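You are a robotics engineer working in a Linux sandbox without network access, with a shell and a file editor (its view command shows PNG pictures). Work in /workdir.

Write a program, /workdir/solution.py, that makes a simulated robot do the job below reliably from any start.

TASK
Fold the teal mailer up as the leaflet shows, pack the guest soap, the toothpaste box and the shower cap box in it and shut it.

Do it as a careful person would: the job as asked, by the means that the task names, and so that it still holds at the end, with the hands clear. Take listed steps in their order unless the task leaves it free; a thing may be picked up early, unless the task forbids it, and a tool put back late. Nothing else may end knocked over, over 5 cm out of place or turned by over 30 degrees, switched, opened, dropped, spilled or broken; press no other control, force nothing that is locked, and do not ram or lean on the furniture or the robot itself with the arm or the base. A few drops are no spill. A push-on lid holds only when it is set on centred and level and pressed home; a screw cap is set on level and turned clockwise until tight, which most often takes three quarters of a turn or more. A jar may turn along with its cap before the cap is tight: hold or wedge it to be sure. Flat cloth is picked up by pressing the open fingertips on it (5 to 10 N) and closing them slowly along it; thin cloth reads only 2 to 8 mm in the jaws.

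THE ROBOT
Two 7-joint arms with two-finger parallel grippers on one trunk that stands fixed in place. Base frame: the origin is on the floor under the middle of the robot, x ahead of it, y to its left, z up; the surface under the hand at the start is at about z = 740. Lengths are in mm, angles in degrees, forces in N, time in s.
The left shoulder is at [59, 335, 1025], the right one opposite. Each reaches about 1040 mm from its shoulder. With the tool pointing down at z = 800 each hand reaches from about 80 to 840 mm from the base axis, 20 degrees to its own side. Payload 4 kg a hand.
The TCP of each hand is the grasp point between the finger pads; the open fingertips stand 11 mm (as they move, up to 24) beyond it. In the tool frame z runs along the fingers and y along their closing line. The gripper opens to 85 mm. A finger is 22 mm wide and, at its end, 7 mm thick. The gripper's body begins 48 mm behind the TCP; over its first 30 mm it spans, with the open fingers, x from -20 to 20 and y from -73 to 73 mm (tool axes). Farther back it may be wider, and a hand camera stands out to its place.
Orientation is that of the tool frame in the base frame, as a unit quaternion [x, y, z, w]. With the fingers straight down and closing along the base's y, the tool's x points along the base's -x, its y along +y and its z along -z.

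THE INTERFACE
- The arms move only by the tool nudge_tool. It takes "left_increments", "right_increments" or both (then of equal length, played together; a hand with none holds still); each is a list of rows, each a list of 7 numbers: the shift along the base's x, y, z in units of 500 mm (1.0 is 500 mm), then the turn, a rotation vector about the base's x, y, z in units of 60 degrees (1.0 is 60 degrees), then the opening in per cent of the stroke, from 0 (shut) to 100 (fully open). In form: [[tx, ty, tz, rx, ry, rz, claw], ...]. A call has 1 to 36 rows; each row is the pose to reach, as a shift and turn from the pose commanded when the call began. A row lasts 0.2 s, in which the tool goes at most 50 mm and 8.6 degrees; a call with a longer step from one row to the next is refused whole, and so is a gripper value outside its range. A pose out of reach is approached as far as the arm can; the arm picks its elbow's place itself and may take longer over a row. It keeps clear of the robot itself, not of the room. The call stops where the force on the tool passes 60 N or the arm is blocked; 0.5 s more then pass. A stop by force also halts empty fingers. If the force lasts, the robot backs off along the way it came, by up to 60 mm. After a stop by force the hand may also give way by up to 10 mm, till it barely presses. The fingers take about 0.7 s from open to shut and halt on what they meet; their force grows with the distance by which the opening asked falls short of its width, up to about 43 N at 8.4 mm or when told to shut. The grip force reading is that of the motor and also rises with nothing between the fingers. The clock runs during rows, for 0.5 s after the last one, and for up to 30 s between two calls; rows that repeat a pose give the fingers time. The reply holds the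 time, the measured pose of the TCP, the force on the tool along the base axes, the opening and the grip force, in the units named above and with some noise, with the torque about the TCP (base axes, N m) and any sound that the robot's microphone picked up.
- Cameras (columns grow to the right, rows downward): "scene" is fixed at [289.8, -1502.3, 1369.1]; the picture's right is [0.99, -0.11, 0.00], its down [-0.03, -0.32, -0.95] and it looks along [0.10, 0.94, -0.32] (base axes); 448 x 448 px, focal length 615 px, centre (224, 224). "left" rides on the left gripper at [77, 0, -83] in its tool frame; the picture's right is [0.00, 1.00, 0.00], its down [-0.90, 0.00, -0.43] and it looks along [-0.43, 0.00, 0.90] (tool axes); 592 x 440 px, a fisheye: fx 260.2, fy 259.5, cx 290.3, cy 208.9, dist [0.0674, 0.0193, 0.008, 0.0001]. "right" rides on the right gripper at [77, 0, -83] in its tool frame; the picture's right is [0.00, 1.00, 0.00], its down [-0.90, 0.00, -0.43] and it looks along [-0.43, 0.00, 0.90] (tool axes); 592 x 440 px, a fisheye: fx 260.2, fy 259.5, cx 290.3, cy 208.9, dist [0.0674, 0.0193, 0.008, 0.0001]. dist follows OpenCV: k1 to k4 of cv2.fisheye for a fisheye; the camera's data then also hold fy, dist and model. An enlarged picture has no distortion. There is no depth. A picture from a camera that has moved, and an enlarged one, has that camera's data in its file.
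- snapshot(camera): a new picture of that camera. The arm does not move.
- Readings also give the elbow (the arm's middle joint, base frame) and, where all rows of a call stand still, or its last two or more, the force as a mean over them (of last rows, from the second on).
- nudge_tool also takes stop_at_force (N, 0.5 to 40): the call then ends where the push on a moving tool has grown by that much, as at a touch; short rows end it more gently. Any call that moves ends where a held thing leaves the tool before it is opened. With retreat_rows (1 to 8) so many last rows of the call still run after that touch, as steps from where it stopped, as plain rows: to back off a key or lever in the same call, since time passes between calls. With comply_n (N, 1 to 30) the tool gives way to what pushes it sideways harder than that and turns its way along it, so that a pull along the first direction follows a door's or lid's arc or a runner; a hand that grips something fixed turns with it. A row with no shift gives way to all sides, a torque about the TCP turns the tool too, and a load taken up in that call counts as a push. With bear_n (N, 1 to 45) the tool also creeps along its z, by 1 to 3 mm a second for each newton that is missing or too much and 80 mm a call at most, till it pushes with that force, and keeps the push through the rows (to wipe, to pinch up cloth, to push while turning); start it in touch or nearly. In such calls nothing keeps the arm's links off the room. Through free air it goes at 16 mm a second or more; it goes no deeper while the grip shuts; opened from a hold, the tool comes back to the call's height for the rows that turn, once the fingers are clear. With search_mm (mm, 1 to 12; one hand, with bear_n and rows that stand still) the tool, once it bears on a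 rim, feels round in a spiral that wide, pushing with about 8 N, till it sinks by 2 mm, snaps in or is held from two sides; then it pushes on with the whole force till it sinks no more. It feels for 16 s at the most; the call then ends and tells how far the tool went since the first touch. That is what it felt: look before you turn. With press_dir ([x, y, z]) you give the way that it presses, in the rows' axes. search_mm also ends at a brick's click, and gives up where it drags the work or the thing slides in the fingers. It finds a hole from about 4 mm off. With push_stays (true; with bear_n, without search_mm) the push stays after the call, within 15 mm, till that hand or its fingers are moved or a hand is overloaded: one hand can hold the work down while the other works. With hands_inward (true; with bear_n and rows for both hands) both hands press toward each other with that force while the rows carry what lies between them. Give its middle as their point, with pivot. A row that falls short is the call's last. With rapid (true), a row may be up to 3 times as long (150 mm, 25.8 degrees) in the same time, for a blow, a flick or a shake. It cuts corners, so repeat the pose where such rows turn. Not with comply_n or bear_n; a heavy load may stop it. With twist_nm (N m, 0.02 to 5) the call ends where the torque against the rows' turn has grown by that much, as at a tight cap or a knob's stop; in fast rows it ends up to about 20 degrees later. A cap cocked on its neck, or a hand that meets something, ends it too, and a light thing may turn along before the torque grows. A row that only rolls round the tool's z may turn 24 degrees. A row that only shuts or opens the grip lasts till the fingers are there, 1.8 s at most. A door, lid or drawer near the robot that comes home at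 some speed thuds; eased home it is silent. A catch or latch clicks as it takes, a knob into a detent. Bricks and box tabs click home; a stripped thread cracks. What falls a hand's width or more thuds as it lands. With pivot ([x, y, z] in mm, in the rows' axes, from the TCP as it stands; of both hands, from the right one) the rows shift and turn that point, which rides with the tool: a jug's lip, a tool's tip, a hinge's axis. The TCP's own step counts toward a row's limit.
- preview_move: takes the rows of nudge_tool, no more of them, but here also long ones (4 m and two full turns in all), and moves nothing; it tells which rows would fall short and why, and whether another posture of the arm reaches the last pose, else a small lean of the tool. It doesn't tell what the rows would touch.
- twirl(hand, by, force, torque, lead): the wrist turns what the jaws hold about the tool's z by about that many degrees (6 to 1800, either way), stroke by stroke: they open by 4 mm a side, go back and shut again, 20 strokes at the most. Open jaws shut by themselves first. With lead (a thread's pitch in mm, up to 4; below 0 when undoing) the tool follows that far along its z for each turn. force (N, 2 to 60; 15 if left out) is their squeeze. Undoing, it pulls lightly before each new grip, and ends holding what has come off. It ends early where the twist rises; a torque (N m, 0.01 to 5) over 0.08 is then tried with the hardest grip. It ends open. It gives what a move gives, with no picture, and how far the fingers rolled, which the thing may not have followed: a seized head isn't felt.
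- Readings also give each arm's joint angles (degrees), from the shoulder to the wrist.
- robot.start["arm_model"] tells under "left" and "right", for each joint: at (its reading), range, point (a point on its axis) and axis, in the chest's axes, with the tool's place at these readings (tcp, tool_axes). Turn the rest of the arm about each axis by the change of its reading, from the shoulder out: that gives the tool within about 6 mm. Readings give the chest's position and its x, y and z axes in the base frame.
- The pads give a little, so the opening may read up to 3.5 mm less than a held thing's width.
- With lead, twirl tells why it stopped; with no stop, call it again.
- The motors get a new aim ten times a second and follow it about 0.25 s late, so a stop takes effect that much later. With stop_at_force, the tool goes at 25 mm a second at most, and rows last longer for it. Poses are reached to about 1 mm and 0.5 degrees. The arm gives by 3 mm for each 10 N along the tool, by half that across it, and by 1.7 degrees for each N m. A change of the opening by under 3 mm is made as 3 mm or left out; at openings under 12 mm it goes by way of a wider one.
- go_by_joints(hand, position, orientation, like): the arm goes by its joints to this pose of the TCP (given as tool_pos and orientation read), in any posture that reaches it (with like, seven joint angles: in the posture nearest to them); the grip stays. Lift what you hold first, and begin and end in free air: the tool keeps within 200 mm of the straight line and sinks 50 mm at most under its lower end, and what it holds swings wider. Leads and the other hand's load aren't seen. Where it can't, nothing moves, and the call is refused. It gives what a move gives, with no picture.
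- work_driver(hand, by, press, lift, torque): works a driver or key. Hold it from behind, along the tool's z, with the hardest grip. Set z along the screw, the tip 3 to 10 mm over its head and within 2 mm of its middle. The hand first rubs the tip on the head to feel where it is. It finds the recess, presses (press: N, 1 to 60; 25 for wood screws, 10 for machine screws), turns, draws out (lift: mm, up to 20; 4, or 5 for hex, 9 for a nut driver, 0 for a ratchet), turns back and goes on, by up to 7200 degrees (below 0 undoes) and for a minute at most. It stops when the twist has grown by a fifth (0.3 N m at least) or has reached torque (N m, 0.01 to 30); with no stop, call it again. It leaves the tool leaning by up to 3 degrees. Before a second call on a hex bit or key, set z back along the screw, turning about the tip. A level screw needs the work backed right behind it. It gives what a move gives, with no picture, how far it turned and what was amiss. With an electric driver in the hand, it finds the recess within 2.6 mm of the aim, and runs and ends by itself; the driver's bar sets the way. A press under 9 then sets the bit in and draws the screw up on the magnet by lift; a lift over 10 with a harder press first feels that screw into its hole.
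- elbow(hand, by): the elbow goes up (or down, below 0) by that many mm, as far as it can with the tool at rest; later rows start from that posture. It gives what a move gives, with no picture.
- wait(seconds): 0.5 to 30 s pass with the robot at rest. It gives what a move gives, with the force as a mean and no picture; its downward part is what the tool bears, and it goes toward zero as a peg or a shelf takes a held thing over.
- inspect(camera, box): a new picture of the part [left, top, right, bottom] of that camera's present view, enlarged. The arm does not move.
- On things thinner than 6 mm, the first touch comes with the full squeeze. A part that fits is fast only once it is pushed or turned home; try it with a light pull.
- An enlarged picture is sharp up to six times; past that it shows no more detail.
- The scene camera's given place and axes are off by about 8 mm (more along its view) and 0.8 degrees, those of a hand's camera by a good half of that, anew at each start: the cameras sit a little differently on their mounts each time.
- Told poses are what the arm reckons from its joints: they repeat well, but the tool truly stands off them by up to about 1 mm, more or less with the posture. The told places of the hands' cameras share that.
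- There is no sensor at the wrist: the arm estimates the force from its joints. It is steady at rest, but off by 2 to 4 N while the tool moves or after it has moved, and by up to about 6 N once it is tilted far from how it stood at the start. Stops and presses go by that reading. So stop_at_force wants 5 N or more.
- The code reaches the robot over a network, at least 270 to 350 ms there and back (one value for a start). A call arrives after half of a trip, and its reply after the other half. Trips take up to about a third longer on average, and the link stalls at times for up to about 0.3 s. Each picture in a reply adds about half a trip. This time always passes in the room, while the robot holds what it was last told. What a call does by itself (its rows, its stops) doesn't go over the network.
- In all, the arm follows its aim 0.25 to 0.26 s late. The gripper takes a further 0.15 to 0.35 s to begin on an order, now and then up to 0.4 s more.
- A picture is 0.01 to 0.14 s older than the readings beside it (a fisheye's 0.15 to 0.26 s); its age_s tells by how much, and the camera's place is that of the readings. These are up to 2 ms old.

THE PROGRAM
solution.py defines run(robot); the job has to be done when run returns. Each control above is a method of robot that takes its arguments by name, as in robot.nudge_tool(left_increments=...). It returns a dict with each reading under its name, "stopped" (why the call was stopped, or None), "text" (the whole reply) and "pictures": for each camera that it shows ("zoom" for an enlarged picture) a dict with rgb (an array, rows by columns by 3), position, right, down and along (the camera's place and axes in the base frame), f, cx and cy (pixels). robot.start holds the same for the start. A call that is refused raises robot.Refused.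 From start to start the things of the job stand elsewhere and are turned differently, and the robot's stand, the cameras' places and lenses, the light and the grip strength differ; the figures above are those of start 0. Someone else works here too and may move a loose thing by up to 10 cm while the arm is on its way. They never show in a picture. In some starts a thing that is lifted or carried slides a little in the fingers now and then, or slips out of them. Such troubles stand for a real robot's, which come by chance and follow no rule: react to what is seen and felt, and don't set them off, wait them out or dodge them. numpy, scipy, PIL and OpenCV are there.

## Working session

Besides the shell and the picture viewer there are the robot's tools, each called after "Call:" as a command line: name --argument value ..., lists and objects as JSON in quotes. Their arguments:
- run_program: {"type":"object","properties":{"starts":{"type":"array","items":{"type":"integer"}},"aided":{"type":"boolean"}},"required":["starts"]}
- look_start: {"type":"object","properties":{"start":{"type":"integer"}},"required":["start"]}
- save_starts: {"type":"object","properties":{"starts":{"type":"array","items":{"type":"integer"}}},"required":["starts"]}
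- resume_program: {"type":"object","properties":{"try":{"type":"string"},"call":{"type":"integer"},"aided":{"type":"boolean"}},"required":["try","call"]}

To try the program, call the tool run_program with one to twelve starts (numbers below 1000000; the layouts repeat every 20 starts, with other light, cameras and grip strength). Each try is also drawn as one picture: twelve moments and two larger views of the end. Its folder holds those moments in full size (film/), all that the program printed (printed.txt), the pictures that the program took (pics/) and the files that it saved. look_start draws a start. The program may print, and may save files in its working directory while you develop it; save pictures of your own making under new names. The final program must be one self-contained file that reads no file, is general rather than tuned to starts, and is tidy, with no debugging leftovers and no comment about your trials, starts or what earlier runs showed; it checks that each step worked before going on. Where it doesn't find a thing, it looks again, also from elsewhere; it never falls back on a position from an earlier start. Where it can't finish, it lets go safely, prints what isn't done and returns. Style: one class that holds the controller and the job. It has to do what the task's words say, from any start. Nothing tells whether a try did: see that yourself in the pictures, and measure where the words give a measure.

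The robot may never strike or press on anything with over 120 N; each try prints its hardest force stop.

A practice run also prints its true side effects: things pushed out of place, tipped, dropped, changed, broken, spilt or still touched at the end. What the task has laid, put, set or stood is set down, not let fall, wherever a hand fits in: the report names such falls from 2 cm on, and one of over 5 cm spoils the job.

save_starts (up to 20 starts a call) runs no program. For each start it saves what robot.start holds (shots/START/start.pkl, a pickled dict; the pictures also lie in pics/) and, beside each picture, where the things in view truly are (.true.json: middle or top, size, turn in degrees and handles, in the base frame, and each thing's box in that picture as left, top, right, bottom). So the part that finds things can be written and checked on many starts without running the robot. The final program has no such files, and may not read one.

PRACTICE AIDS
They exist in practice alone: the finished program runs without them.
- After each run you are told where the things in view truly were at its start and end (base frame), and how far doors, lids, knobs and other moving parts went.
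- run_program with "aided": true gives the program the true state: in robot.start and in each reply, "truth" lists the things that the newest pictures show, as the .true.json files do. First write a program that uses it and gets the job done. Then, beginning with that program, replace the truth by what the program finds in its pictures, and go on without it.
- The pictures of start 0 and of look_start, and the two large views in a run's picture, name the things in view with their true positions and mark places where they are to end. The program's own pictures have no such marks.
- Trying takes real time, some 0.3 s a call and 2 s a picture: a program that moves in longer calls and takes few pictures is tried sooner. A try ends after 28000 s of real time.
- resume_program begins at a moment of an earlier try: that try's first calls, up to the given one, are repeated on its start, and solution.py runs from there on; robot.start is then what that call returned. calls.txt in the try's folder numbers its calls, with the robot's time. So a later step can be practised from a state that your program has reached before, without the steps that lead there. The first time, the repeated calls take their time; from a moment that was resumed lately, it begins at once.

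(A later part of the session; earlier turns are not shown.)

```bash
cd /workdir && wc -l src/*.py && dev/lg 13 2 2 | head -60
```

```text
  143 src/a_head.py
  150 src/b_motion.py
  257 src/c_sight.py
  576 src/d_job.py
 1126 total
== runs/033_start13 23:30
STEP 2 raise the back wall #38 t=69 real=50
 !39 left hand out of reach, approached as far as the arm can: row 12 (row 12: joint 4 at its end (1 is at the shoulder); short by 15.0 mm and 8.0 degrees)
 !40 left hand out of reach, approached as far as the arm can: row 1 (row 1: joint 4 at its end (1 is at the shoulder); short by 13.0 mm and 6.0 degrees)
 !41 left hand out of reach, approached as far as the arm can: row 1 (row 1: joint 4 at its end (1 is at the shoulder); short by 12.0 mm and 6.0 degrees)
 !42 left hand out of reach, approached as far as the arm can: row 1 (row 1: joint 4 at its end (1 is at the shoulder); short by 12.0 mm and 5.0 degrees)
 !43 left hand out of reach, approached as far as the arm can: row 1 (row 1: joint 4 at its end (1 is at the shoulder); short by 12.0 mm and 5.0 degrees)
 !44 left hand out of reach, approached as far as the arm can: row 1 (row 1: joint 4 at its end (1 is at the shoulder); short by 11.0 mm and 4.0 degrees)
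Trouble while trying to raise the back wall: a pose is out of reach
 look #47 (-149,621,-137) err(1.7,-0.7,-0.0)
 !48 left hand out of reach, approached as far as the arm can: row 12 (row 12: joint 4 at its end (1 is at the shoulder); short by 15.0 mm and 8.0 degrees)
 !49 left hand out of reach, approached as far as the arm can: row 1 (row 1: joint 4 at its end (1 is at the shoulder); short by 13.0 mm and 6.0 degrees)
 !50 left hand out of reach, approached as far as the arm can: row 1 (row 1: joint 4 at its end (1 is at the shoulder); short by 12.0 mm and 6.0 degrees)
 !51 left hand out of reach, approached as far as the arm can: row 1 (row 1: joint 4 at its end (1 is at the shoulder); short by 12.0 mm and 5.0 degrees)
 !52 left hand out of reach, approached as far as the arm can: row 1 (row 1: joint 4 at its end (1 is at the shoulder); short by 11.0 mm and 5.0 degrees)
 !53 left hand out of reach, approached as far as the arm can: row 1 (row 1: joint 4 at its end (1 is at the shoulder); short by 11.0 mm and 4.0 degrees)
Trouble while trying to raise the back wall: a pose is out of reach
 look #56 (-149,621,-137) err(1.6,-0.7,-0.1)
 !57 left hand out of reach, approached as far as the arm can: row 12 (row 12: joint 4 at its end (1 is at the shoulder); short by 15.0 mm and 8.0 degrees)
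 !58 left hand out of reach, approached as far as the arm can: row 1 (row 1: joint 4 at its end (1 is at the shoulder); short by 13.0 mm and 6.0 degrees)
 !59 left hand out of reach, approached as far as the arm can: row 1 (row 1: joint 4 at its end (1 is at the shoulder); short by 12.0 mm and 6.0 degrees)
 !60 left hand out of reach, approached as far as the arm can: row 1 (row 1: joint 4 at its end (1 is at the shoulder); short by 12.0 mm and 5.0 degrees)
 !61 left hand out of reach, approached as far as the arm can: row 1 (row 1: joint 4 at its end (1 is at the shoulder); short by 11.0 mm and 5.0 degrees)
 !62 left hand out of reach, approached as far as the arm can: row 1 (row 1: joint 4 at its end (1 is at the shoulder); short by 11.0 mm and 4.0 degrees)
Trouble while trying to raise the back wall: a pose is out of reach
Not done: raise the back wall, raise the front wall, fold the first ears in, fold the other ears in, raise the first side wall, raise the other side wall, lock the first 
END #63 t=111 real=72 23:00:20
```

```bash
cd /workdir && cat src/a_head.py src/b_motion.py
```

```text
"""Fold the teal mailer, pack the soap, the toothpaste and the shower cap in it and shut it.

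Work axes: u to the robot's right, v ahead, z up from the table; mm and degrees.
Mailer axes: the origin is the middle of its base, v points to the lid.
A hand's pose is [u, v, z, heading, lean_u, lean_v, gap]: the point between its fingertips, its
turn about the fingers (0: camera toward +v), the lean of its wrist and its opening.
In mailer axes each hand counts u toward its own side, so that one stroke serves both hands.
"""
import re
from itertools import product

import cv2
import numpy as np
from scipy.ndimage import map_coordinates
from scipy.optimize import least_squares
from scipy.spatial.transform import Rotation

RIGHT, LEFT = 1, -1
HANDS = {RIGHT: 'right', LEFT: 'left'}
TO_BASE = np.array([[0., 1, 0], [-1, 0, 0], [0, 0, 1]])
TABLE = np.array([0., 0, 740])
SHOULDER = np.array([335., 59, 285])
HALF_CARD = 1.4
FLOOR = 2 * HALF_CARD
FRONT, BACK, INNER, OUTER = (0, -1, 0), (0, 1, 0), (-1, 0, 0), (1, 0, 0)
SOAP, CAP, PASTE = 'guest soap', 'shower cap box', 'toothpaste box'
SIZES = {SOAP: (68, 44, 18), CAP: (56, 42, 17), PASTE: (88, 26, 18)}
SLOTS = {SOAP: (-46, 20), PASTE: (55, -20), CAP: (9, 0)}  # u in the mailer, tilt as it goes in
GRIPS = {'front': ((55, -54.5, 36), -90, (15, 0)), 'flap': ((50, 54.5, 203), -90, (25, -5)),
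         'side': ((95, -10, 44), 180, (0, -10)), 'corner': ((95, -30, 44), 180, (0, -25)),
         'lid': ((68, 54.5, 131), -90, (58, 0))}  # point, heading, lean
CELL = 4
GRID = np.dstack(np.meshgrid(np.arange(-700., 700, CELL), np.arange(0., 1000, CELL)))


def vec(*values):
    return np.array(values, float)


def wrap(angle):
    return (angle + 180) % 360 - 180


def turn(*vector):
    return cv2.Rodrigues(np.radians(vec(*vector)))[0]


def placed(place, points):
    """Points of a thing that lies at place = (u, v, turn), in work axes."""
    points = np.array(points, float)
    points[..., :2] = points[..., :2] @ turn(0, 0, place[2])[:2, :2].T + place[:2]
    return points


def tool_axes(heading, lean_u, lean_v):
    return turn(-lean_v, lean_u, 0) @ turn(0, 0, heading + 90) @ np.diag([1., -1, -1])


def tip_length(gap):
    """How far the fingertips stand beyond the TCP at this opening."""
    return np.sqrt(57.5 ** 2 - (gap / 2 - 5.7) ** 2) - 33


def disc(radius):
    return cv2.getStructuringElement(cv2.MORPH_ELLIPSE, (2 * int(radius) + 1,) * 2)


def distance_to(mask):
    return cv2.distanceTransform(np.uint8(mask == 0), cv2.DIST_L2, cv2.DIST_MASK_PRECISE)


def cut_blank():
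    """The mailer's panels: name -> (parent, point on its crease, points round its outline)."""
    def whole(half):
        return half + [(-u, v) for u, v in half[::-1]]

    def outline(corners):
        ends = zip(np.array(corners), np.roll(corners, -1, axis=0))
        return np.vstack([np.linspace([*a, 0], [*b, 0], int(np.hypot(*b - a) / 7) + 1, False)
                          for a, b in ends])

    ear = [(95, 57), (145, 57), (145, 99), (120, 113), (95, 115.5)]
    wing = [(87, 120.5), (100, 123), (112, 129), (125, 140), (135, 153), (142, 165), (142, 199),
            (87, 218.5)]
    panels = {
        'base': (None, (0, 0), whole([(98.3, -54.5), (98.3, 54.5)])),
        'front': ('base', (0, -54.5), whole([(95, -54.5), (95, -117)])),
        'back': ('base', (0, 54.5), whole([(95, 54.5), (95, 117.6)])),
        'lid': ('back', (0, 117.6), whole([(87, 117.6), (87, 223.4)])),
        'flap': ('lid', (0, 223.4), whole([(83, 223.4), (83, 261), (77, 277), (61, 283)]))}
    for side in (1, -1):
        for name, parent, crease, corners in [
                ('front_ear', 'front', 95, [(u, -v) for u, v in ear]),
                ('back_ear', 'back', 95, ear),
                ('wing', 'lid', 87, wing),
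                ('outer', 'base', 98.3, [(98.3, -56), (161.3, -56), (161.3, 56), (98.3, 56)]),
                ('top', ('outer', side), 161.3, [(161.3, -53), (168, -53), (168, 53), (161.3, 53)]),
                ('inner', ('top', side), 168, [(168, -52), (229.5, -49), (229.5, 49), (168, 52)])]:
            panels[name, side] = parent, (side * crease, 0), [(side * u, v) for u, v in corners]
    return {name: (parent, vec(*crease, 0), outline(corners))
            for name, (parent, crease, corners) in panels.items()}


PANELS = cut_blank()


def panel_frames(fold):
    """Each panel's turn and shift in mailer axes, given the angles of the creases."""
    frames = {'base': (np.eye(3), vec(0, 0, HALF_CARD))}
    for name, (parent, crease, _) in PANELS.items():
        if parent:
            bend = turn(*np.sign([crease[1], -crease[0], 0]) * fold.get(name, 0))
            axes, shift = frames[parent]
            frames[name] = axes @ bend, shift + axes @ (crease - bend @ crease)
    return frames


def on_panel(fold, name, *point):
    """Where a point of the flat blank gets to; its z counts toward the inner face."""
    axes, shift = panel_frames(fold)[name]
    return axes @ point + shift


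class MailerJob:
    """Controller, sight and the steps of the job. A move or look that fails raises RuntimeError."""

    def __init__(self, robot):
        self.robot = robot
        self.reading = robot.start
        self.sent = {hand: self.measured(hand, hand * self.reading[name + '_joint angles'][6])
                     for hand, name in HANDS.items()}
        self.aim = dict(self.sent)
        self.rows = []
        self.clicks = 0
        self.holds = {}
        self.mounts = {hand: np.zeros(6) for hand in HANDS}
        self.views = []
        self.place = vec(0, 0, 0)
        self.fold = dict.fromkeys(PANELS, 0.)
        self.items = {}
        self.middle = 0
        self.edge = self.far = self.free = None

    # ---------------------------------------------------------------- moving

    def measured(self, hand, near_heading, gap=None):
        name = HANDS[hand]
        axes = TO_BASE.T @ Rotation.from_quat(self.reading[name + '_orientation']).as_matrix()
        gap = min(85, self.reading[name + '_width']) if gap is None else gap
        up = -axes[:, 2]
        lean = up[:2] / (np.hypot(*up[:2]) + 1e-9) * np.degrees(np.arccos(min(1, up[2])))
        camera = turn(-lean[1], lean[0], 0).T @ axes[:, 0]
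        heading = near_heading + wrap(np.degrees(np.arctan2(-camera[0], camera[1])) - near_heading)
        tcp = TO_BASE.T @ (self.reading[name + '_tool_pos'] - TABLE)
        return np.r_[tcp + tip_length(gap) * axes[:, 2], heading, lean, gap]

    @staticmethod
    def change(start, end):
        """The shift of the TCP and the rotation vector from one pose to another."""
        a, b = tool_axes(*start[3:6]), tool_axes(*end[3:6])
        shift = end[:3] - tip_length(end[6]) * b[:, 2] - start[:3] + tip_length(start[6]) * a[:, 2]
        return shift, Rotation.from_matrix(b @ a.T).as_rotvec(degrees=True)

    @staticmethod
    def ease(hand, pose):
        """How far a nearly upright pose lies inside the arm's reach and the wrist's range."""
        wrist = pose[:3] - 325 * tool_axes(*pose[3:6])[:, 2]
        reach = np.linalg.norm(wrist - SHOULDER * [hand, 1, 1])
        bearing = np.degrees(np.arctan2(SHOULDER[0] - hand * wrist[0], wrist[1] - SHOULDER[1]))
        return min(reach - 265, 722 - reach, 150 - abs(hand * pose[3] - bearing))

    def side(self, hand):
        """The side of the mailer that lies toward this hand."""
        return hand if abs(wrap(self.place[2])) < 90 else -hand

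    def pose(self, hand, at=None, heading=None, lean=None, gap=None, z=None, by=0, pad=None):
        """A pose given in mailer axes, in work axes; what is left out stays as it is.

        With pad, the tip of the finger on that side goes to the point, not the middle of the two.
        """
        mirror = vec(self.side(hand), 1, 1)
        axes = turn(0, 0, self.place[2]) * mirror
        pose = self.aim[hand].copy()
        if at is not None:
            pose[:3] = placed(self.place, mirror * at)
        if heading is not None:
            pose[3] = wrap(mirror[0] * heading + self.place[2] - 15 * hand) + 15 * hand
        if lean is not None:
            pose[4:6] = axes[:2, :2] @ lean
        if gap is not None:
            pose[6] = gap
        if z is not None:
            pose[2] = z
        if pad is not None:
            closing = tool_axes(*pose[3:6])[:, 1]
            pose[:3] -= np.sign(closing @ axes @ pad) * closing * pose[6] / 2
        pose[:3] += axes @ (by * np.ones(3))
        return pose

    def to(self, hand, *args, speed=200, **kwargs):
        self.glide({hand: self.pose(hand, *args, **kwargs)}, speed)

    def glide(self, goals, speed=200):
        """Queue the rows that take one hand or both straight to poses in work axes."""
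        count = 1
        for hand, goal in goals.items():
            way = goal - self.aim[hand]
            lean = np.hypot(*way[4:6])
            count = max(count, np.linalg.norm(way[:3]) / (.2 * speed), abs(way[3]) / 18)
            if lean > .01 or np.linalg.norm(way[:3]) > .01 or abs(way[6]) > .01:
                count = max(count, np.hypot(abs(way[3]) + lean / 2, lean) / 8)
        count = int(np.ceil(count))
        start, self.aim = self.aim, {**self.aim, **goals}
        self.rows += [{hand: start[hand] + (self.aim[hand] - start[hand]) * (k + 1) / count
                       for hand in HANDS} for k in range(count)]

    def dwell(self, seconds):
        self.rows += [self.aim] * round(seconds / .2)

    def grip(self, hand, gap):
        """Queue a change of the opening with the arm at rest."""
        pose = self.aim[hand].copy()
        pose[:3] += (tip_length(gap) - tip_length(pose[6])) * tool_axes(*pose[3:6])[:, 2]
        pose[6] = gap
        self.glide({hand: pose})
        self.dwell(.6)

    def increments(self, hand):
        rows = []
        for row in self.rows[:36]:
            shift, twist = self.change(self.sent[hand], row[hand])
            if np.linalg.norm(twist) > 120:
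                break
            opening = np.clip(row[hand][6] / .85, 0, 100)
            rows.append(np.r_[TO_BASE @ shift / 500, TO_BASE @ twist / 60, opening].tolist())
        return rows

    def send(self, touch=None):
        """Play the queued rows; with touch, only until the push has grown by that force.

        Card that springs off a finger also stops a call. The remaining rows then follow.
        """
        stops, options = 0, {'stop_at_force': touch} if touch else {}
        while self.rows:
            hands = [hand for hand in HANDS
                     if any(abs(row[hand] - self.sent[hand]).max() > 1e-6 for row in self.rows[:36])]
            if not hands:
                self.reading = self.robot.wait(seconds=max(.5, .2 * len(self.rows[:36])))
                self.rows = self.rows[36:]
                continue
            moves = {HANDS[hand] + '_increments': self.increments(hand) for hand in hands}
            count = min(map(len, moves.values()))
            rows, self.rows, goal, self.aim = self.rows, [], self.aim, self.sent
            self.reading = self.robot.nudge_tool(
                **{name: move[:count] for name, move in moves.items()}, **options)
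            text, why = self.reading['text'], self.reading['stopped']
            self.clicks += text.count('click')
            if not why and 'out of reach' not in text:
                self.sent, self.rows, self.aim = rows[count - 1], rows[count:], goal
                continue
            number = re.search(r'row (\d+)', why or text)
            last = min(int(number[1]), count) - 1 if number else count - 1
            self.aim = self.sent = {**rows[last], **{
                hand: self.measured(hand, rows[last][hand][3], rows[last][hand][6]) for hand in hands}}
            stops += 1
            slipped = 'left the tool' in (why or '')
            if why and touch and not slipped:
                return
            carrying = any(self.holds.get(hand) in SIZES for hand in hands)
            if stops > 5 or (why and (carrying or not slipped)):
                raise RuntimeError(why or 'a pose is out of reach')
            rest = rows[last if why else last + 1:]
            if rest:
                self.glide(rest[0], 100)
                self.rows, self.aim = self.rows + rest[1:], goal

    def come_down(self, hand, pose, speed=200, over=300):
        """Queue the way to a pose from straight above it."""
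        self.glide({hand: np.r_[pose[:2], max(pose[2], min(over, self.aim[hand][2])), pose[3:]]})
        self.glide({hand: pose}, speed)

    def withdraw(self, hands, heading=-60):
        """Raise hands to their own sides, from where their cameras see the mailer."""
        goals = {hand: vec(self.middle + 200 * hand, np.clip(self.place[1], 400, 560), 270,
                           heading * hand, 0, 0, 85) for hand in hands}
        if any(abs(goals[hand] - self.aim[hand]).max() > 20 for hand in hands):
            self.glide({hand: self.pose(hand, z=max(250, self.aim[hand][2])) for hand in hands}, 240)
            self.glide(goals)

    def felt(self, hand, what):
        self.send()
        return self.reading[f'{HANDS[hand]}_{what}']
```

```bash
cd /workdir && cat src/d_job.py | head -420
```

```text
    # ---------------------------------------------------------------- holding and shifting the mailer

    def press(self, hand, pose):
        """Hold a panel down with the fingertips; the pose's depth sets the force."""
        self.come_down(hand, np.r_[pose[:2], 12, pose[3:]])
        self.dwell(.2)
        self.glide({hand: pose}, 35)

    @staticmethod
    def backed(pose, distance):
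        return np.r_[pose[:3] - distance * tool_axes(*pose[3:6])[:, 2], pose[3:]]

    def hold(self, hand, where):
        """Grip a wall of the mailer and free the other hand."""
        if self.holds.get(hand) == where:
            return
        self.let_go(*HANDS)
        self.withdraw(HANDS)
        pose = self.pose(hand, *GRIPS[where], 44)
        self.come_down(hand, self.backed(pose, 110), over=210)
        self.glide({hand: pose})
        self.pinch(hand, where)
        goal = vec(self.middle, np.clip(470, self.edge + 75, self.far - 150), 180)
        if where == 'front' and not self.lies_at(goal, (12, 10, 4)):
            self.to(hand, by=(0, 0, 5))
            for self.place in self.route(goal):
                self.to(hand, *GRIPS[where], z=self.aim[hand][2], speed=80)
            self.to(hand, by=(0, 0, -5))
        self.look()

    def pinch(self, hand, where):
        self.holds[hand] = where
        self.grip(hand, 0)
        self.to(hand, by=(0, 0, -1.5))
        #> gripped
        if not 1.2 < self.felt(hand, 'width') < 16:
            raise RuntimeError(f"the grip on the mailer's {where} missed")

    def let_go(self, *hands):
        for hand in hands:
            if self.holds.pop(hand, None):
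                self.grip(hand, self.aim[hand][6] + (8 if self.aim[hand][6] else 30))
                self.glide({hand: self.backed(self.aim[hand], 25)}, 65)
                self.glide({hand: self.backed(self.aim[hand], 80)})

    def way_to(self, goal):
        return np.r_[(goal - self.place)[:2], wrap(goal[2] - self.place[2])]

    def lies_at(self, goal, within):
        return (abs(self.way_to(goal)) < within).all()

    def route(self, goal):
        """Places by which the mailer gets to a goal, clear of the leaflet and of the robot."""
        way = self.way_to(goal)
        count = int(max(np.hypot(*way[:2]) / 12, abs(way[2]) / 4)) + 2
        places = np.linspace(self.place, self.place + way, count)[1:]
        near = max(190, self.edge - 130)
        for place in places[:-1]:
            _, v, z = np.vstack(self.mailer_faces(place, self.fold)).T
            place[1] += min(max(0, near - v[z < 20].min()), self.far - 20 - v.max())
        return places

    def longest_stroke(self, goal):
        """The hand and its poses that take the blank farthest by pressing on a side strip."""
        places, strokes = np.vstack([self.place, self.route(goal)]), []
        spot = 195 if self.fold['back'] > 40 else 130
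        for hand, side, heading in product(HANDS, (1, -1), (-270, -90, 90, 270)):
            poses = [np.r_[placed(place, (spot * side, 0, -8)), place[2] + heading, 0, 0, 66]
                     for place in places]
            room = np.minimum.accumulate([
                min(self.ease(hand, pose), pose[1] - self.edge - 40, hand * (pose[0] - self.middle) + 50)
                for pose in poses])
            count = (room > 0).sum()
            strokes.append((count, room[count - 1], hand, poses[:count]))
        count, _, hand, poses = max(strokes, key=lambda stroke: stroke[:2])
        if count < 2:
            raise RuntimeError('the blank is out of reach')
        return hand, poses

    def slide(self, goal, within):
        """Slide and turn the blank, stroke by stroke. Each aims past the goal, as the fingers flex and creep."""
        for _ in range(8):
            if self.lies_at(goal, within):
                return
            way = self.way_to(goal)
            hand, poses = self.longest_stroke(goal + np.clip(2 * way, (-8, -11, -5), (8, 11, 5)) + way / 12)
            self.press(hand, poses[0])
            for pose in poses[1:]:
                self.glide({hand: pose}, 90)
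            self.dwell(.4)
            #> slid
            self.to(hand, z=12, speed=50)
            self.look({'back': (40, 100)} if self.fold['back'] > 40 else None)
        if not self.lies_at(goal, 1.6 * vec(*within)):
            raise RuntimeError('the blank does not slide into place')

    # ---------------------------------------------------------------- folding the tray

    def tipping_place(self):
        """Where the flat blank's front wall overhangs the table's edge."""
        return vec(self.middle, np.clip(self.far - 298, self.edge + 62, self.edge + 74), 0)

    def raise_back(self):
        """Tip the blank over the table's edge, get a finger under the flap and overbend the back wall."""
        def hook(angle, u=62):
            lean = np.interp(angle, (70, 130), (55, 35)), np.interp(angle, (70, 130), (10, 25))
            at = on_panel({'back': angle}, 'flap', u, 254, -np.interp(angle, (0, 90, 130), (24, 8, 4)))
            return self.pose(RIGHT, at, 90, lean, 0)

        def swing(start, end):
            for angle in np.linspace(start, end, int(abs(end - start) / 9) + 2)[1:]:
                self.glide({RIGHT: hook(angle)})

        flat, start = self.fold['back'] < 20, max(9.5, self.fold['back'] - 10)
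        self.slide(self.tipping_place(), (15, 6, 4) if flat else (30, 30, 10))
        self.come_down(RIGHT, hook(start, 112))
        if flat:
            self.press(LEFT, self.pose(LEFT, (0, -102, -4), 0, (0, 0), 85))
            #> seesaw
        self.glide({RIGHT: hook(start)}, 100)
        if flat:
            self.to(LEFT, z=6, speed=25)
            self.to(LEFT, z=25)
            self.press(LEFT, self.pose(LEFT, (55, -6, -4), 90, (30, 2), 0))
            swing(start, 75)
            swing(75, start := 25)
            self.to(LEFT, z=25)
        self.press(LEFT, self.pose(LEFT, (190, 0, -8), 90, (32, 0), 70))
        swing(start, 146)
        self.dwell(5)
        #> over
        swing(146, 58)
        self.glide({RIGHT: hook(58, 130), LEFT: self.pose(LEFT, z=40)})
        self.fold['back'] = 76
        self.look({'back': (0, 110)})
        return self.fold['back'] > 62

    def raise_front(self):
        """Tip the blank by its lid, get a finger under the front wall and overbend that."""
        def hook(angle):
            at = on_panel({'front': angle}, 'front', 45, -np.interp(angle, (10, 50), (108, 102)),
                          -np.interp(angle, (48, 90, 146), (12, 8, 3)))
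            self.to(RIGHT, at, lean=(np.interp(angle, (20, 110), (5, 20)), -45))

        def on_flap(angle):
            return self.pose(LEFT, on_panel({'back': angle}, 'flap', 30, 250, 8), 90, (40, -15), 0)

        self.slide(vec(self.middle, np.clip(480, self.edge + 140, self.far - 230), 135), (20, 15, 9))
        flat, back = self.fold['front'] < 35, self.fold['back']
        self.come_down(RIGHT, self.pose(RIGHT, (45, -145, 10), 0, (5, -45), 0))
        if flat:
            self.come_down(LEFT, on_flap(back + 15))
            for angle in (back, back - 10, max(back - 20, 42)):
                self.glide({LEFT: on_flap(angle)}, 100)
            #> tilt
        self.to(RIGHT, (45, -110, 10), speed=100)
        if flat:
            for angle in (back - 10, back, back + 16):
                self.glide({LEFT: on_flap(angle)}, 100)
            self.to(LEFT, (90, -10, 150), 180, (10, -10), 85)
        self.press(LEFT, self.pose(LEFT, (55, 15, -12), 180, (0, 0), 85))
        #> hold
        for angle in (*range(20, 141, 10), 148, 156):
            hook(angle)
        self.dwell(5)
        #> over
        for angle in range(140, 60, -10):
            hook(angle)
        self.glide({RIGHT: self.pose(RIGHT, (60, -110, 100)), LEFT: self.pose(LEFT, z=90)})
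        self.fold.update(front=83, back=back - 6)
        self.look({'front': (0, 110), 'back': (40, 100)})
        return self.fold['front'] > 74

    def fold_ears(self, hand):
        """Sweep this side's two ears round until they lie nearly flat on their walls."""
        self.hold(-hand, 'front')
        back, front = ((name, self.side(hand)) for name in ('back_ear', 'front_ear'))
        if self.fold[back] < 70:
            slack = np.interp(self.fold['back'], (60, 90), (1.25, 0))
            self.come_down(hand, self.pose(hand, (190, 95, 22), 180, (48, 8), 0))
            for at, lean, more in [((133, 92, 22), (48, 8), 0), ((130, 74, 24), (48, 8), 0),
                                   ((131, 54, 27), (48, 0), 0), ((120, 34, 29), (45, -10), 2),
                                   ((102, 25, 31), (35, -16), 3), ((86, 24, 31), (22, -18), 5),
                                   ((73, 30, 30), (12, -18), 5), ((65, 40, 29), (5, -18), 6)]:
                self.to(hand, at, lean=lean, by=slack * vec(0, more, -3), speed=100)
            self.dwell(4)
            #> back ear
            self.to(hand, (80, 22, 32), speed=100)
            self.to(hand, (110, -3, 40), speed=100)
            self.to(hand, (130, -20, 90), lean=(5, 0))
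        if self.fold[front] < 70:
            self.come_down(hand, self.pose(hand, (130, -85, 90), 180, (5, 0), 0))
            for at in (127, -78), (131, -53), (127, -36), (114, -23), (95, -17), (78, -22), (68, -33):
                self.to(hand, (*at, 32), speed=100)
            self.dwell(4)
            #> front ear
            self.to(hand, (76, -21, 40), speed=100)
            self.to(hand, (85, -16, 90), speed=100)
            self.to(hand, (150, -30, 120))
        self.fold.update({back: 93, front: 93})
        self.look({back: (0, 110), front: (0, 110), 'back': (40, 100)})
        return min(self.fold[back], self.fold[front]) >= 70

    def raise_side(self, hand):
        """Lift the mailer, get a finger under this side's strip and crease its outer wall."""
        def shovel(angle, u=214):
            at = on_panel({('outer', 1): angle}, ('inner', 1), u, -25, -np.interp(angle, (0, 45), (8, 2)))
            self.to(hand, at, lean=(np.interp(angle, (15, 90), (52, 15)), 0), pad=OUTER)

        self.hold(-hand, 'front')
        wall = 'outer', self.side(hand)
        self.come_down(hand, self.pose(hand, (248, -25, 7), 180, (52, 0), 60, pad=OUTER, by=(25, 0, 0)))
        self.to(-hand, by=(0, 0, 28), speed=100)
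        self.to(hand, (216, -25, 7), pad=OUTER, speed=100)
        #> under
        self.to(-hand, by=(0, 0, -28), speed=100)
        for angle in range(10, 91, 10):
            shovel(angle)
        self.dwell(1)
        #> up
        for angle in range(80, 29, -10):
            shovel(angle)
        shovel(30, 270)
        self.fold[wall] = 41
        self.look({wall: (0, 90)})
        return self.fold[wall] > 30

    def hold_lid_upright(self, hand):
        """Push the leaning lid upright with one finger, then grip its flap."""
        def behind(angle, gap=50):
            at = on_panel({'back': angle}, 'flap', 50, 283, -HALF_CARD)
            return self.pose(hand, at, *GRIPS['flap'][1:], gap, by=(0, 0, -22), pad=BACK)

        self.hold(-hand, 'front')
        self.come_down(hand, behind(self.fold['back'] - 4))
        for angle in np.linspace(self.fold['back'], 90, 6):
            self.glide({hand: behind(angle)}, 100)
        self.glide({hand: behind(90, 12)}, 30)
        self.pinch(hand, 'flap')
        self.let_go(-hand)
        self.fold['back'] = 89
        self.look()

    def roll_side(self, hand):
        """Push this side's strip upright and curl its inner wall over the ears."""
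        def under(angle, u=212, z=0):
            return on_panel({('outer', 1): angle}, ('inner', 1), u, 0, z)

        start = min(self.fold['outer', self.side(hand)] - 13, 35)
        if self.fold['top', self.side(hand)] > 20:
            self.come_down(hand, self.pose(hand, (175, 0, 22), 180, (40, -10), 85, pad=OUTER))
            for u, z in (140, 22), (120, 32), (101, 36):
                self.to(hand, (u, 0, z), pad=OUTER, speed=60)
        else:
            self.come_down(hand, self.pose(hand, under(start, 255), 180, (45, -10), 0))
            self.to(hand, under(start))
            for angle, lean in (45, 40), (60, 37), (75, 33):
                self.to(hand, under(angle, z=-10), lean=(lean, -10))
            for u, z, lean, gap in (110, 114, 30, 10), (92, 114, 28, 56), (77, 110, 28, 56), (57, 93, 25, 56):
                self.to(hand, (u, 0, z), lean=(lean, -10), gap=gap, pad=INNER, speed=60)
        self.to(hand, (51, 0, 69), lean=(25, -10), gap=56, pad=INNER, speed=60)
        for z, lean, gap in (38, 12, 48), (32, 4, 36), (17, -3, 32):
            self.to(hand, (101, 0, z), lean=(lean, -10), gap=gap, pad=OUTER, speed=40)
            self.dwell(.4)
        #> rolled

    def squeeze_side(self, hand):
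        """Pinch the double wall flat. Rocking the hand lifts the inner wall's tabs over the floor."""
        for rock in (4, 8, 12):
            self.to(hand, (102, 0, 17), lean=(-rock, -10), gap=23, pad=OUTER, speed=25)
            self.dwell(.6)
            self.to(hand, (94.5, 0, 18), lean=(rock / 2, -10), gap=0, speed=5)
            self.dwell(.8)
            #> pinched
            flat = self.felt(hand, 'width') < 13
            if flat:
                break
        self.to(hand, (104, 0, 18), lean=(0, -10), gap=22 if flat else 40, pad=OUTER, speed=15)
        self.dwell(.6)
        self.to(hand, z=85)
        return flat

    def press_top(self, hand):
        self.come_down(hand, self.pose(hand, (95, -10, 85), 180, (0, -10), 0))
        self.dwell(.6)
        self.to(hand, z=72)
        self.to(hand, z=51, speed=20)
        self.dwell(.6)
        #> pressed
        self.to(hand, z=85)

    def lock_side(self, hand):
        """Roll this side's inner wall in and press it down until its two tabs click."""
        side = self.side(hand)
        second = self.fold['inner', -side] > 70
        if second:
            self.hold(-hand, 'side')
        elif self.holds.get(-hand) != 'flap':
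            self.hold_lid_upright(-hand)
        self.clicks = 0
        self.roll_side(hand)
        flat = self.squeeze_side(hand)
        if flat:
            self.press_top(hand)
        self.to(hand, (150, -30, 130))
        self.send()
        locked = flat and self.clicks > 0
        self.fold.update(zip((('outer', side), ('top', side), ('inner', side)), [90 if locked else 45] * 3))
        if locked:
            self.fold.update(dict.fromkeys((('front_ear', side), ('back_ear', side), 'front', 'back'), 90))
            self.let_go(-hand)
            if second:
                self.press_top(-hand)
        self.look({('outer', side): (30, 90)})
        return locked and self.fold['outer', side] > 80

    # ---------------------------------------------------------------- packing

    def grasp_pose(self, place, z, gap):
        """The hand and the pose that best take or leave an item at this place."""
        choices = [(hand, vec(*place[:2], z, heading, *turn(0, 0, heading)[:2, 1] * 8, gap))
                   for hand in HANDS for heading in wrap(place[2] + 90) + vec(-180, 0, 180)]
        return max(choices, key=lambda choice: min(self.ease(*choice), 40) - abs(choice[1][3]) / 10
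                   + np.clip(choice[0] * (place[0] - self.middle), -60, 60))

    def spot(self, hand, name, floor=0):
        """Find an item with this hand's camera or else from other places; tell if it lies where it did."""
        found = self.find_item([self.view(hand)], name, floor)
        shift = found[0] - self.items[name][0] if found else np.full(3, 45)
        for u, v, heading in (200, 480, 70), (150, 480, -60), (330, 420, 150), (330, 560, 0):
            if not found:
                self.withdraw(HANDS)
                self.glide({side: vec(self.middle + u * side, v, 290, heading * side, 0, 0, 85) for side in HANDS})
                found = self.find_item([self.view(side) for side in HANDS], name)
        if not found:
            raise RuntimeError(f'the {name} is nowhere to be seen')
        self.items[name] = found
        return max(*abs(shift[:2]), abs(wrap(2 * shift[2]))) < 8

    def in_mailer(self, place):
        """A place in mailer axes; its turn is 0 for an item that lies along v."""
        u, v, angle = place - self.place
        return np.r_[turn(0, 0, -self.place[2])[:2, :2] @ (u, v), wrap(2 * angle + 180) / 2]

    def is_inside(self, name):
        return self.fold['front'] > 80 and (abs(self.in_mailer(self.items[name][0]))[:2] < (82, 45)).all()

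    def peer_in(self, hand, name):
        self.to(hand, z=250)
        self.to(hand, (0, 10, 250), 180, (0, 0), 85)
        return self.spot(hand, name, FLOOR)

    def sight(self, name):
        """Hover over an item until two looks agree on its place; return the hand."""
        for height in (140, 70, 70, 70, 70):
            hand, pose = self.grasp_pose(self.items[name][0], height, 85)
            self.withdraw([-hand])
            if self.is_inside(name):
                still = self.peer_in(hand, name)
            else:
                self.come_down(hand, pose)
                still = self.spot(hand, name)
            if still and height < 100:
                return hand
        raise RuntimeError(f'the {name} does not lie still')

    def pick(self, name):
        """Take an item with a light grip; return the hand."""
        hand = self.sight(name)
        (place, (_, width, _)), pose = self.items[name], self.aim[hand].copy()
        pose[3] += wrap(2 * (place[2] + 90 - pose[3])) / 2
        pose[[0, 1, 2, 6]] = *place[:2], 3 + tip_length(width) - tip_length(width + 24), width + 24
        if self.is_inside(name):
            u, v, _ = self.in_mailer(place) * (self.side(hand), 1, 1)
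            tilt = np.clip(np.clip(u, -22, 22) - u, -24, 24)
            pose[[0, 1, 2, 4, 5, 6]] = self.pose(hand, (u, np.clip(v, -20, 3), 9 + abs(tilt) * width / 100),
                                                 lean=(tilt, -8), gap=width + 10)[[0, 1, 2, 4, 5, 6]]
        self.come_down(hand, pose, 100)
        self.holds[hand] = name
        self.grip(hand, width - 4)
        self.to(hand, z=90 if self.is_inside(name) else 25, speed=60)
        #> picked
        self.check_grip(hand)
        return hand

    def has_item(self, hand):
        return self.felt(hand, 'grip_force') > 3 and self.felt(hand, 'width') > self.aim[hand][6] + 1

    def check_grip(self, hand):
        if not self.has_item(hand):
            raise RuntimeError(f'the {self.holds[hand]} is not in the fingers')

    def set_down(self, hand, floor):
        """Lower the held item until it touches, and let it go."""
        self.check_grip(hand)
        self.to(hand, z=floor + 2.5, speed=25)
        self.send(touch=7)
        #> set
        self.let_go(hand)

    def park(self, hand, place):
        name = self.holds[hand]
        self.come_down(hand, vec(*place[:2], 20, 0, 0, 8, self.aim[hand][6]))
        self.set_down(hand, 0)
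        self.grip(hand, 85)
        self.spot(hand, name)

    def clear_space(self):
        """Move items aside that lie where the blank and the hands will pass."""
        def ground(*names):
            return self.footprint([face for name in names for face in self.item_faces(*self.items[name])])

        faces = [face for place in [self.place, *self.route(self.tipping_place())]
                 for face in self.mailer_faces(place, {})]
        room = np.minimum(distance_to(self.footprint(faces)) * CELL - 30, abs(GRID[..., 0] - self.middle) - 325)
        for name in SIZES:
            if room[ground(name) > 0].min() < 0:
                spare = np.minimum.reduce([room - 35, distance_to(~self.free) * CELL - 50,
                                           distance_to(ground(*SIZES.keys() - {name})) * CELL - 75])
                hand = self.pick(name)
```

```bash
cd /workdir && sed -n 420,600p src/d_job.py
```

```text
                hand = self.pick(name)
                cost = np.linalg.norm(GRID - (self.middle + 380 * hand, 560), axis=2) - 20 * np.minimum(spare, 0)
                self.to(hand, z=35)
                self.park(hand, GRID.reshape(-1, 2)[cost.argmin()])
        before = self.place
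        self.look()
        self.items = {name: self.find_item(self.views, name) or item for name, item in self.items.items()}
        return self.lies_at(before, (15, 15, 5)) and room[ground(*SIZES) > 0].min() > -25

    def pack(self, name):
        """Lay an item on the mailer's floor. By a side wall it goes in edge first, to clear the knuckles."""
        if self.is_inside(name) and abs(self.in_mailer(self.items[name][0])[2]) > 30:
            return True
        hand = self.pick(name)
        size, (u, tilt) = self.items[name][1], vec(*SLOTS[name]) * self.side(hand)
        self.to(hand, z=max(35, self.aim[hand][2]))
        self.to(hand, (200, -25, self.aim[hand][2]), 180, (0, -8))
        self.to(hand, z=90)
        self.look()
        tip = self.aim[hand][[0, 1, 3]] + (0, 0, 90)
        _, share, place = self.fit_item([self.view(hand)], name, tip, size, 87)
        slid = np.clip((self.in_mailer(place) - self.in_mailer(tip))[1], -6, 20) if share > .3 else 0
        self.check_grip(hand)
        self.to(hand, (u - tilt / 2, -5, 90))
        self.to(hand, (u, 1 - slid, 90), lean=(tilt, -8))
        self.set_down(hand, FLOOR + size[1] / 2 * np.sin(np.radians(abs(tilt))))
        self.peer_in(hand, name)
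        self.look()
        return self.is_inside(name)

    # ---------------------------------------------------------------- shutting

    def fold_flap(self):
        self.hold(LEFT, 'lid')
        self.come_down(RIGHT, self.pose(RIGHT, (10, 75, 216), 180, (15, 5), 0))
        for v, z, lean in ((48, 216, 4), (28, 207, 2), (14, 190, -4), (10, 174, -12), (12, 157, -19),
                           (16, 148, -25), (21, 142, -27)):
            self.to(RIGHT, (10, v, z), lean=(15, lean), speed=100)
        self.dwell(4)
        #> flap
        self.to(RIGHT, (10, 0, 175), speed=100)
        self.to(RIGHT, (10, -25, 215), lean=(15, -10))
        self.fold['flap'] = 77
        self.look({'flap': (0, 110)})
        return self.fold['flap'] > 60

    def fold_wing(self, hand, where):
        """Sweep this side's wing round with one finger and pinch it flat on the lid."""
        self.hold(-hand, where)
        wing = 'wing', self.side(hand)
        self.come_down(hand, self.pose(hand, (190, 98, 150), -90, (58, 0), 40))
        for u, v, gap in ((128, 78, 40), (128, 55, 40), (124, 34, 60), (108, 18, 70), (93, 14, 70),
                          (76, 16, 70), (60, 26, 50), (52, 39, 18), (52, 45, 11)):
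            self.to(hand, (u, v, 112), gap=gap, pad=FRONT, speed=60)
        self.dwell(5)
        #> wing
        for at, gap in (((60, 26, 112), 50), ((76, 5, 112), 70), ((80, -12, 112), 80), ((160, -12, 160), 80)):
            self.to(hand, at, gap=gap, pad=FRONT, speed=60)
        self.fold[wing] = 97
        self.look({wing: (0, 120), 'lid': (0, 30)})
        return self.fold[wing] > 85

    def shut_lid(self):
        """Clamp the flap against the wings, swing it in behind the front wall and push the lid home."""
        def straddle(angle, more):
            fold = {'back': 90, 'lid': angle, 'flap': 113}
            rear = on_panel(fold, 'lid', 0, 185.4, -HALF_CARD)
            span = rear - on_panel(fold, 'flap', 0, 265.4, -HALF_CARD)
            lean = -np.degrees(np.arctan2(span[2], span[1]))
            return self.pose(RIGHT, rear - span / 2, -90, (0, lean), np.linalg.norm(span) + more)

        def push(angle, lean):
            at = on_panel({'back': 90, 'lid': angle}, 'lid', 0, 185.4, -HALF_CARD)
            self.to(RIGHT, at, lean=(0, lean), gap=58, pad=BACK, speed=60)

        self.let_go(*HANDS)
        self.look({'lid': (0, 70), 'flap': (50, 110)})
        start = self.fold['lid']
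        self.come_down(RIGHT, straddle(start, 10) + (0, 0, 30, 0, 0, 0, 0))
        self.glide({RIGHT: straddle(start, 10)}, 50)
        self.glide({RIGHT: straddle(start, -4)})
        self.dwell(1)
        #> clamp
        for angle in np.linspace(start, 64, 9)[1:]:
            self.glide({RIGHT: straddle(angle, -4)}, 50)
        self.dwell(.4)
        #> swung
        push(65, -34)
        self.dwell(1)
        #> opened
        for angle, lean in (68, -15), (75, -5), (85, 0), (90, 0), (93, 0), (96, 0):
            push(angle, lean)
        self.dwell(2)
        #> home
        self.to(RIGHT, by=(0, 0, 60), speed=60)
        self.dwell(2)
        self.fold.update(lid=90, flap=90)
        self.look({'lid': (0, 90)})
        return self.fold['lid'] > 84

    # ---------------------------------------------------------------- the whole job

    def clear_hands(self):
        """Put down and let go of whatever is held, and raise both hands."""
        self.rows, self.aim = [], self.sent
        for hand in HANDS:
            if self.holds.get(hand) in SIZES and self.has_item(hand):
                self.to(hand, z=90)
                self.park(hand, self.items[self.holds[hand]][0])
        self.let_go(*HANDS)
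        self.withdraw(HANDS)
        self.send()

    def attempt(self, what, step, *args):
        """Repeat a step until its check passes, four times at most."""
        upset = False
        for _ in range(4):
            try:
                if upset and self.views:
                    self.clear_hands()
                    self.look()
                upset = False
                if step(*args):
                    return True
                print(f'Not yet done: {what}.')
            except (RuntimeError, self.robot.Refused) as trouble:
                print(f'Trouble while trying to {what}: {trouble}')
                upset = True
        return False

    def run(self):
        steps = [('find the mailer and the items', self.survey),
                 ('make room for folding', self.clear_space),
                 ('raise the back wall', self.raise_back),
                 ('raise the front wall', self.raise_front),
                 ('fold the first ears in', self.fold_ears, RIGHT),
                 ('fold the other ears in', self.fold_ears, LEFT),
                 ('raise the first side wall', self.raise_side, LEFT),
                 ('raise the other side wall', self.raise_side, RIGHT),
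                 ('lock the first side wall', self.lock_side, LEFT),
                 ('lock the other side wall', self.lock_side, RIGHT),
                 *((f'pack the {name}', self.pack, name) for name in SLOTS),
                 ('fold the tuck flap', self.fold_flap),
                 ('fold the first lid wing', self.fold_wing, RIGHT, 'lid'),
                 ('fold the other lid wing', self.fold_wing, LEFT, 'corner'),
                 ('shut the lid', self.shut_lid)]
        while steps and self.attempt(*steps[0]):
            del steps[0]
        try:
            self.clear_hands()
        except (RuntimeError, self.robot.Refused) as trouble:
            print(f'The hands are not clear: {trouble}')
        print('Not done: ' + ', '.join(step[0] for step in steps) if steps else 'The mailer is packed and shut.')


def run(robot):
    MailerJob(robot).run()
```

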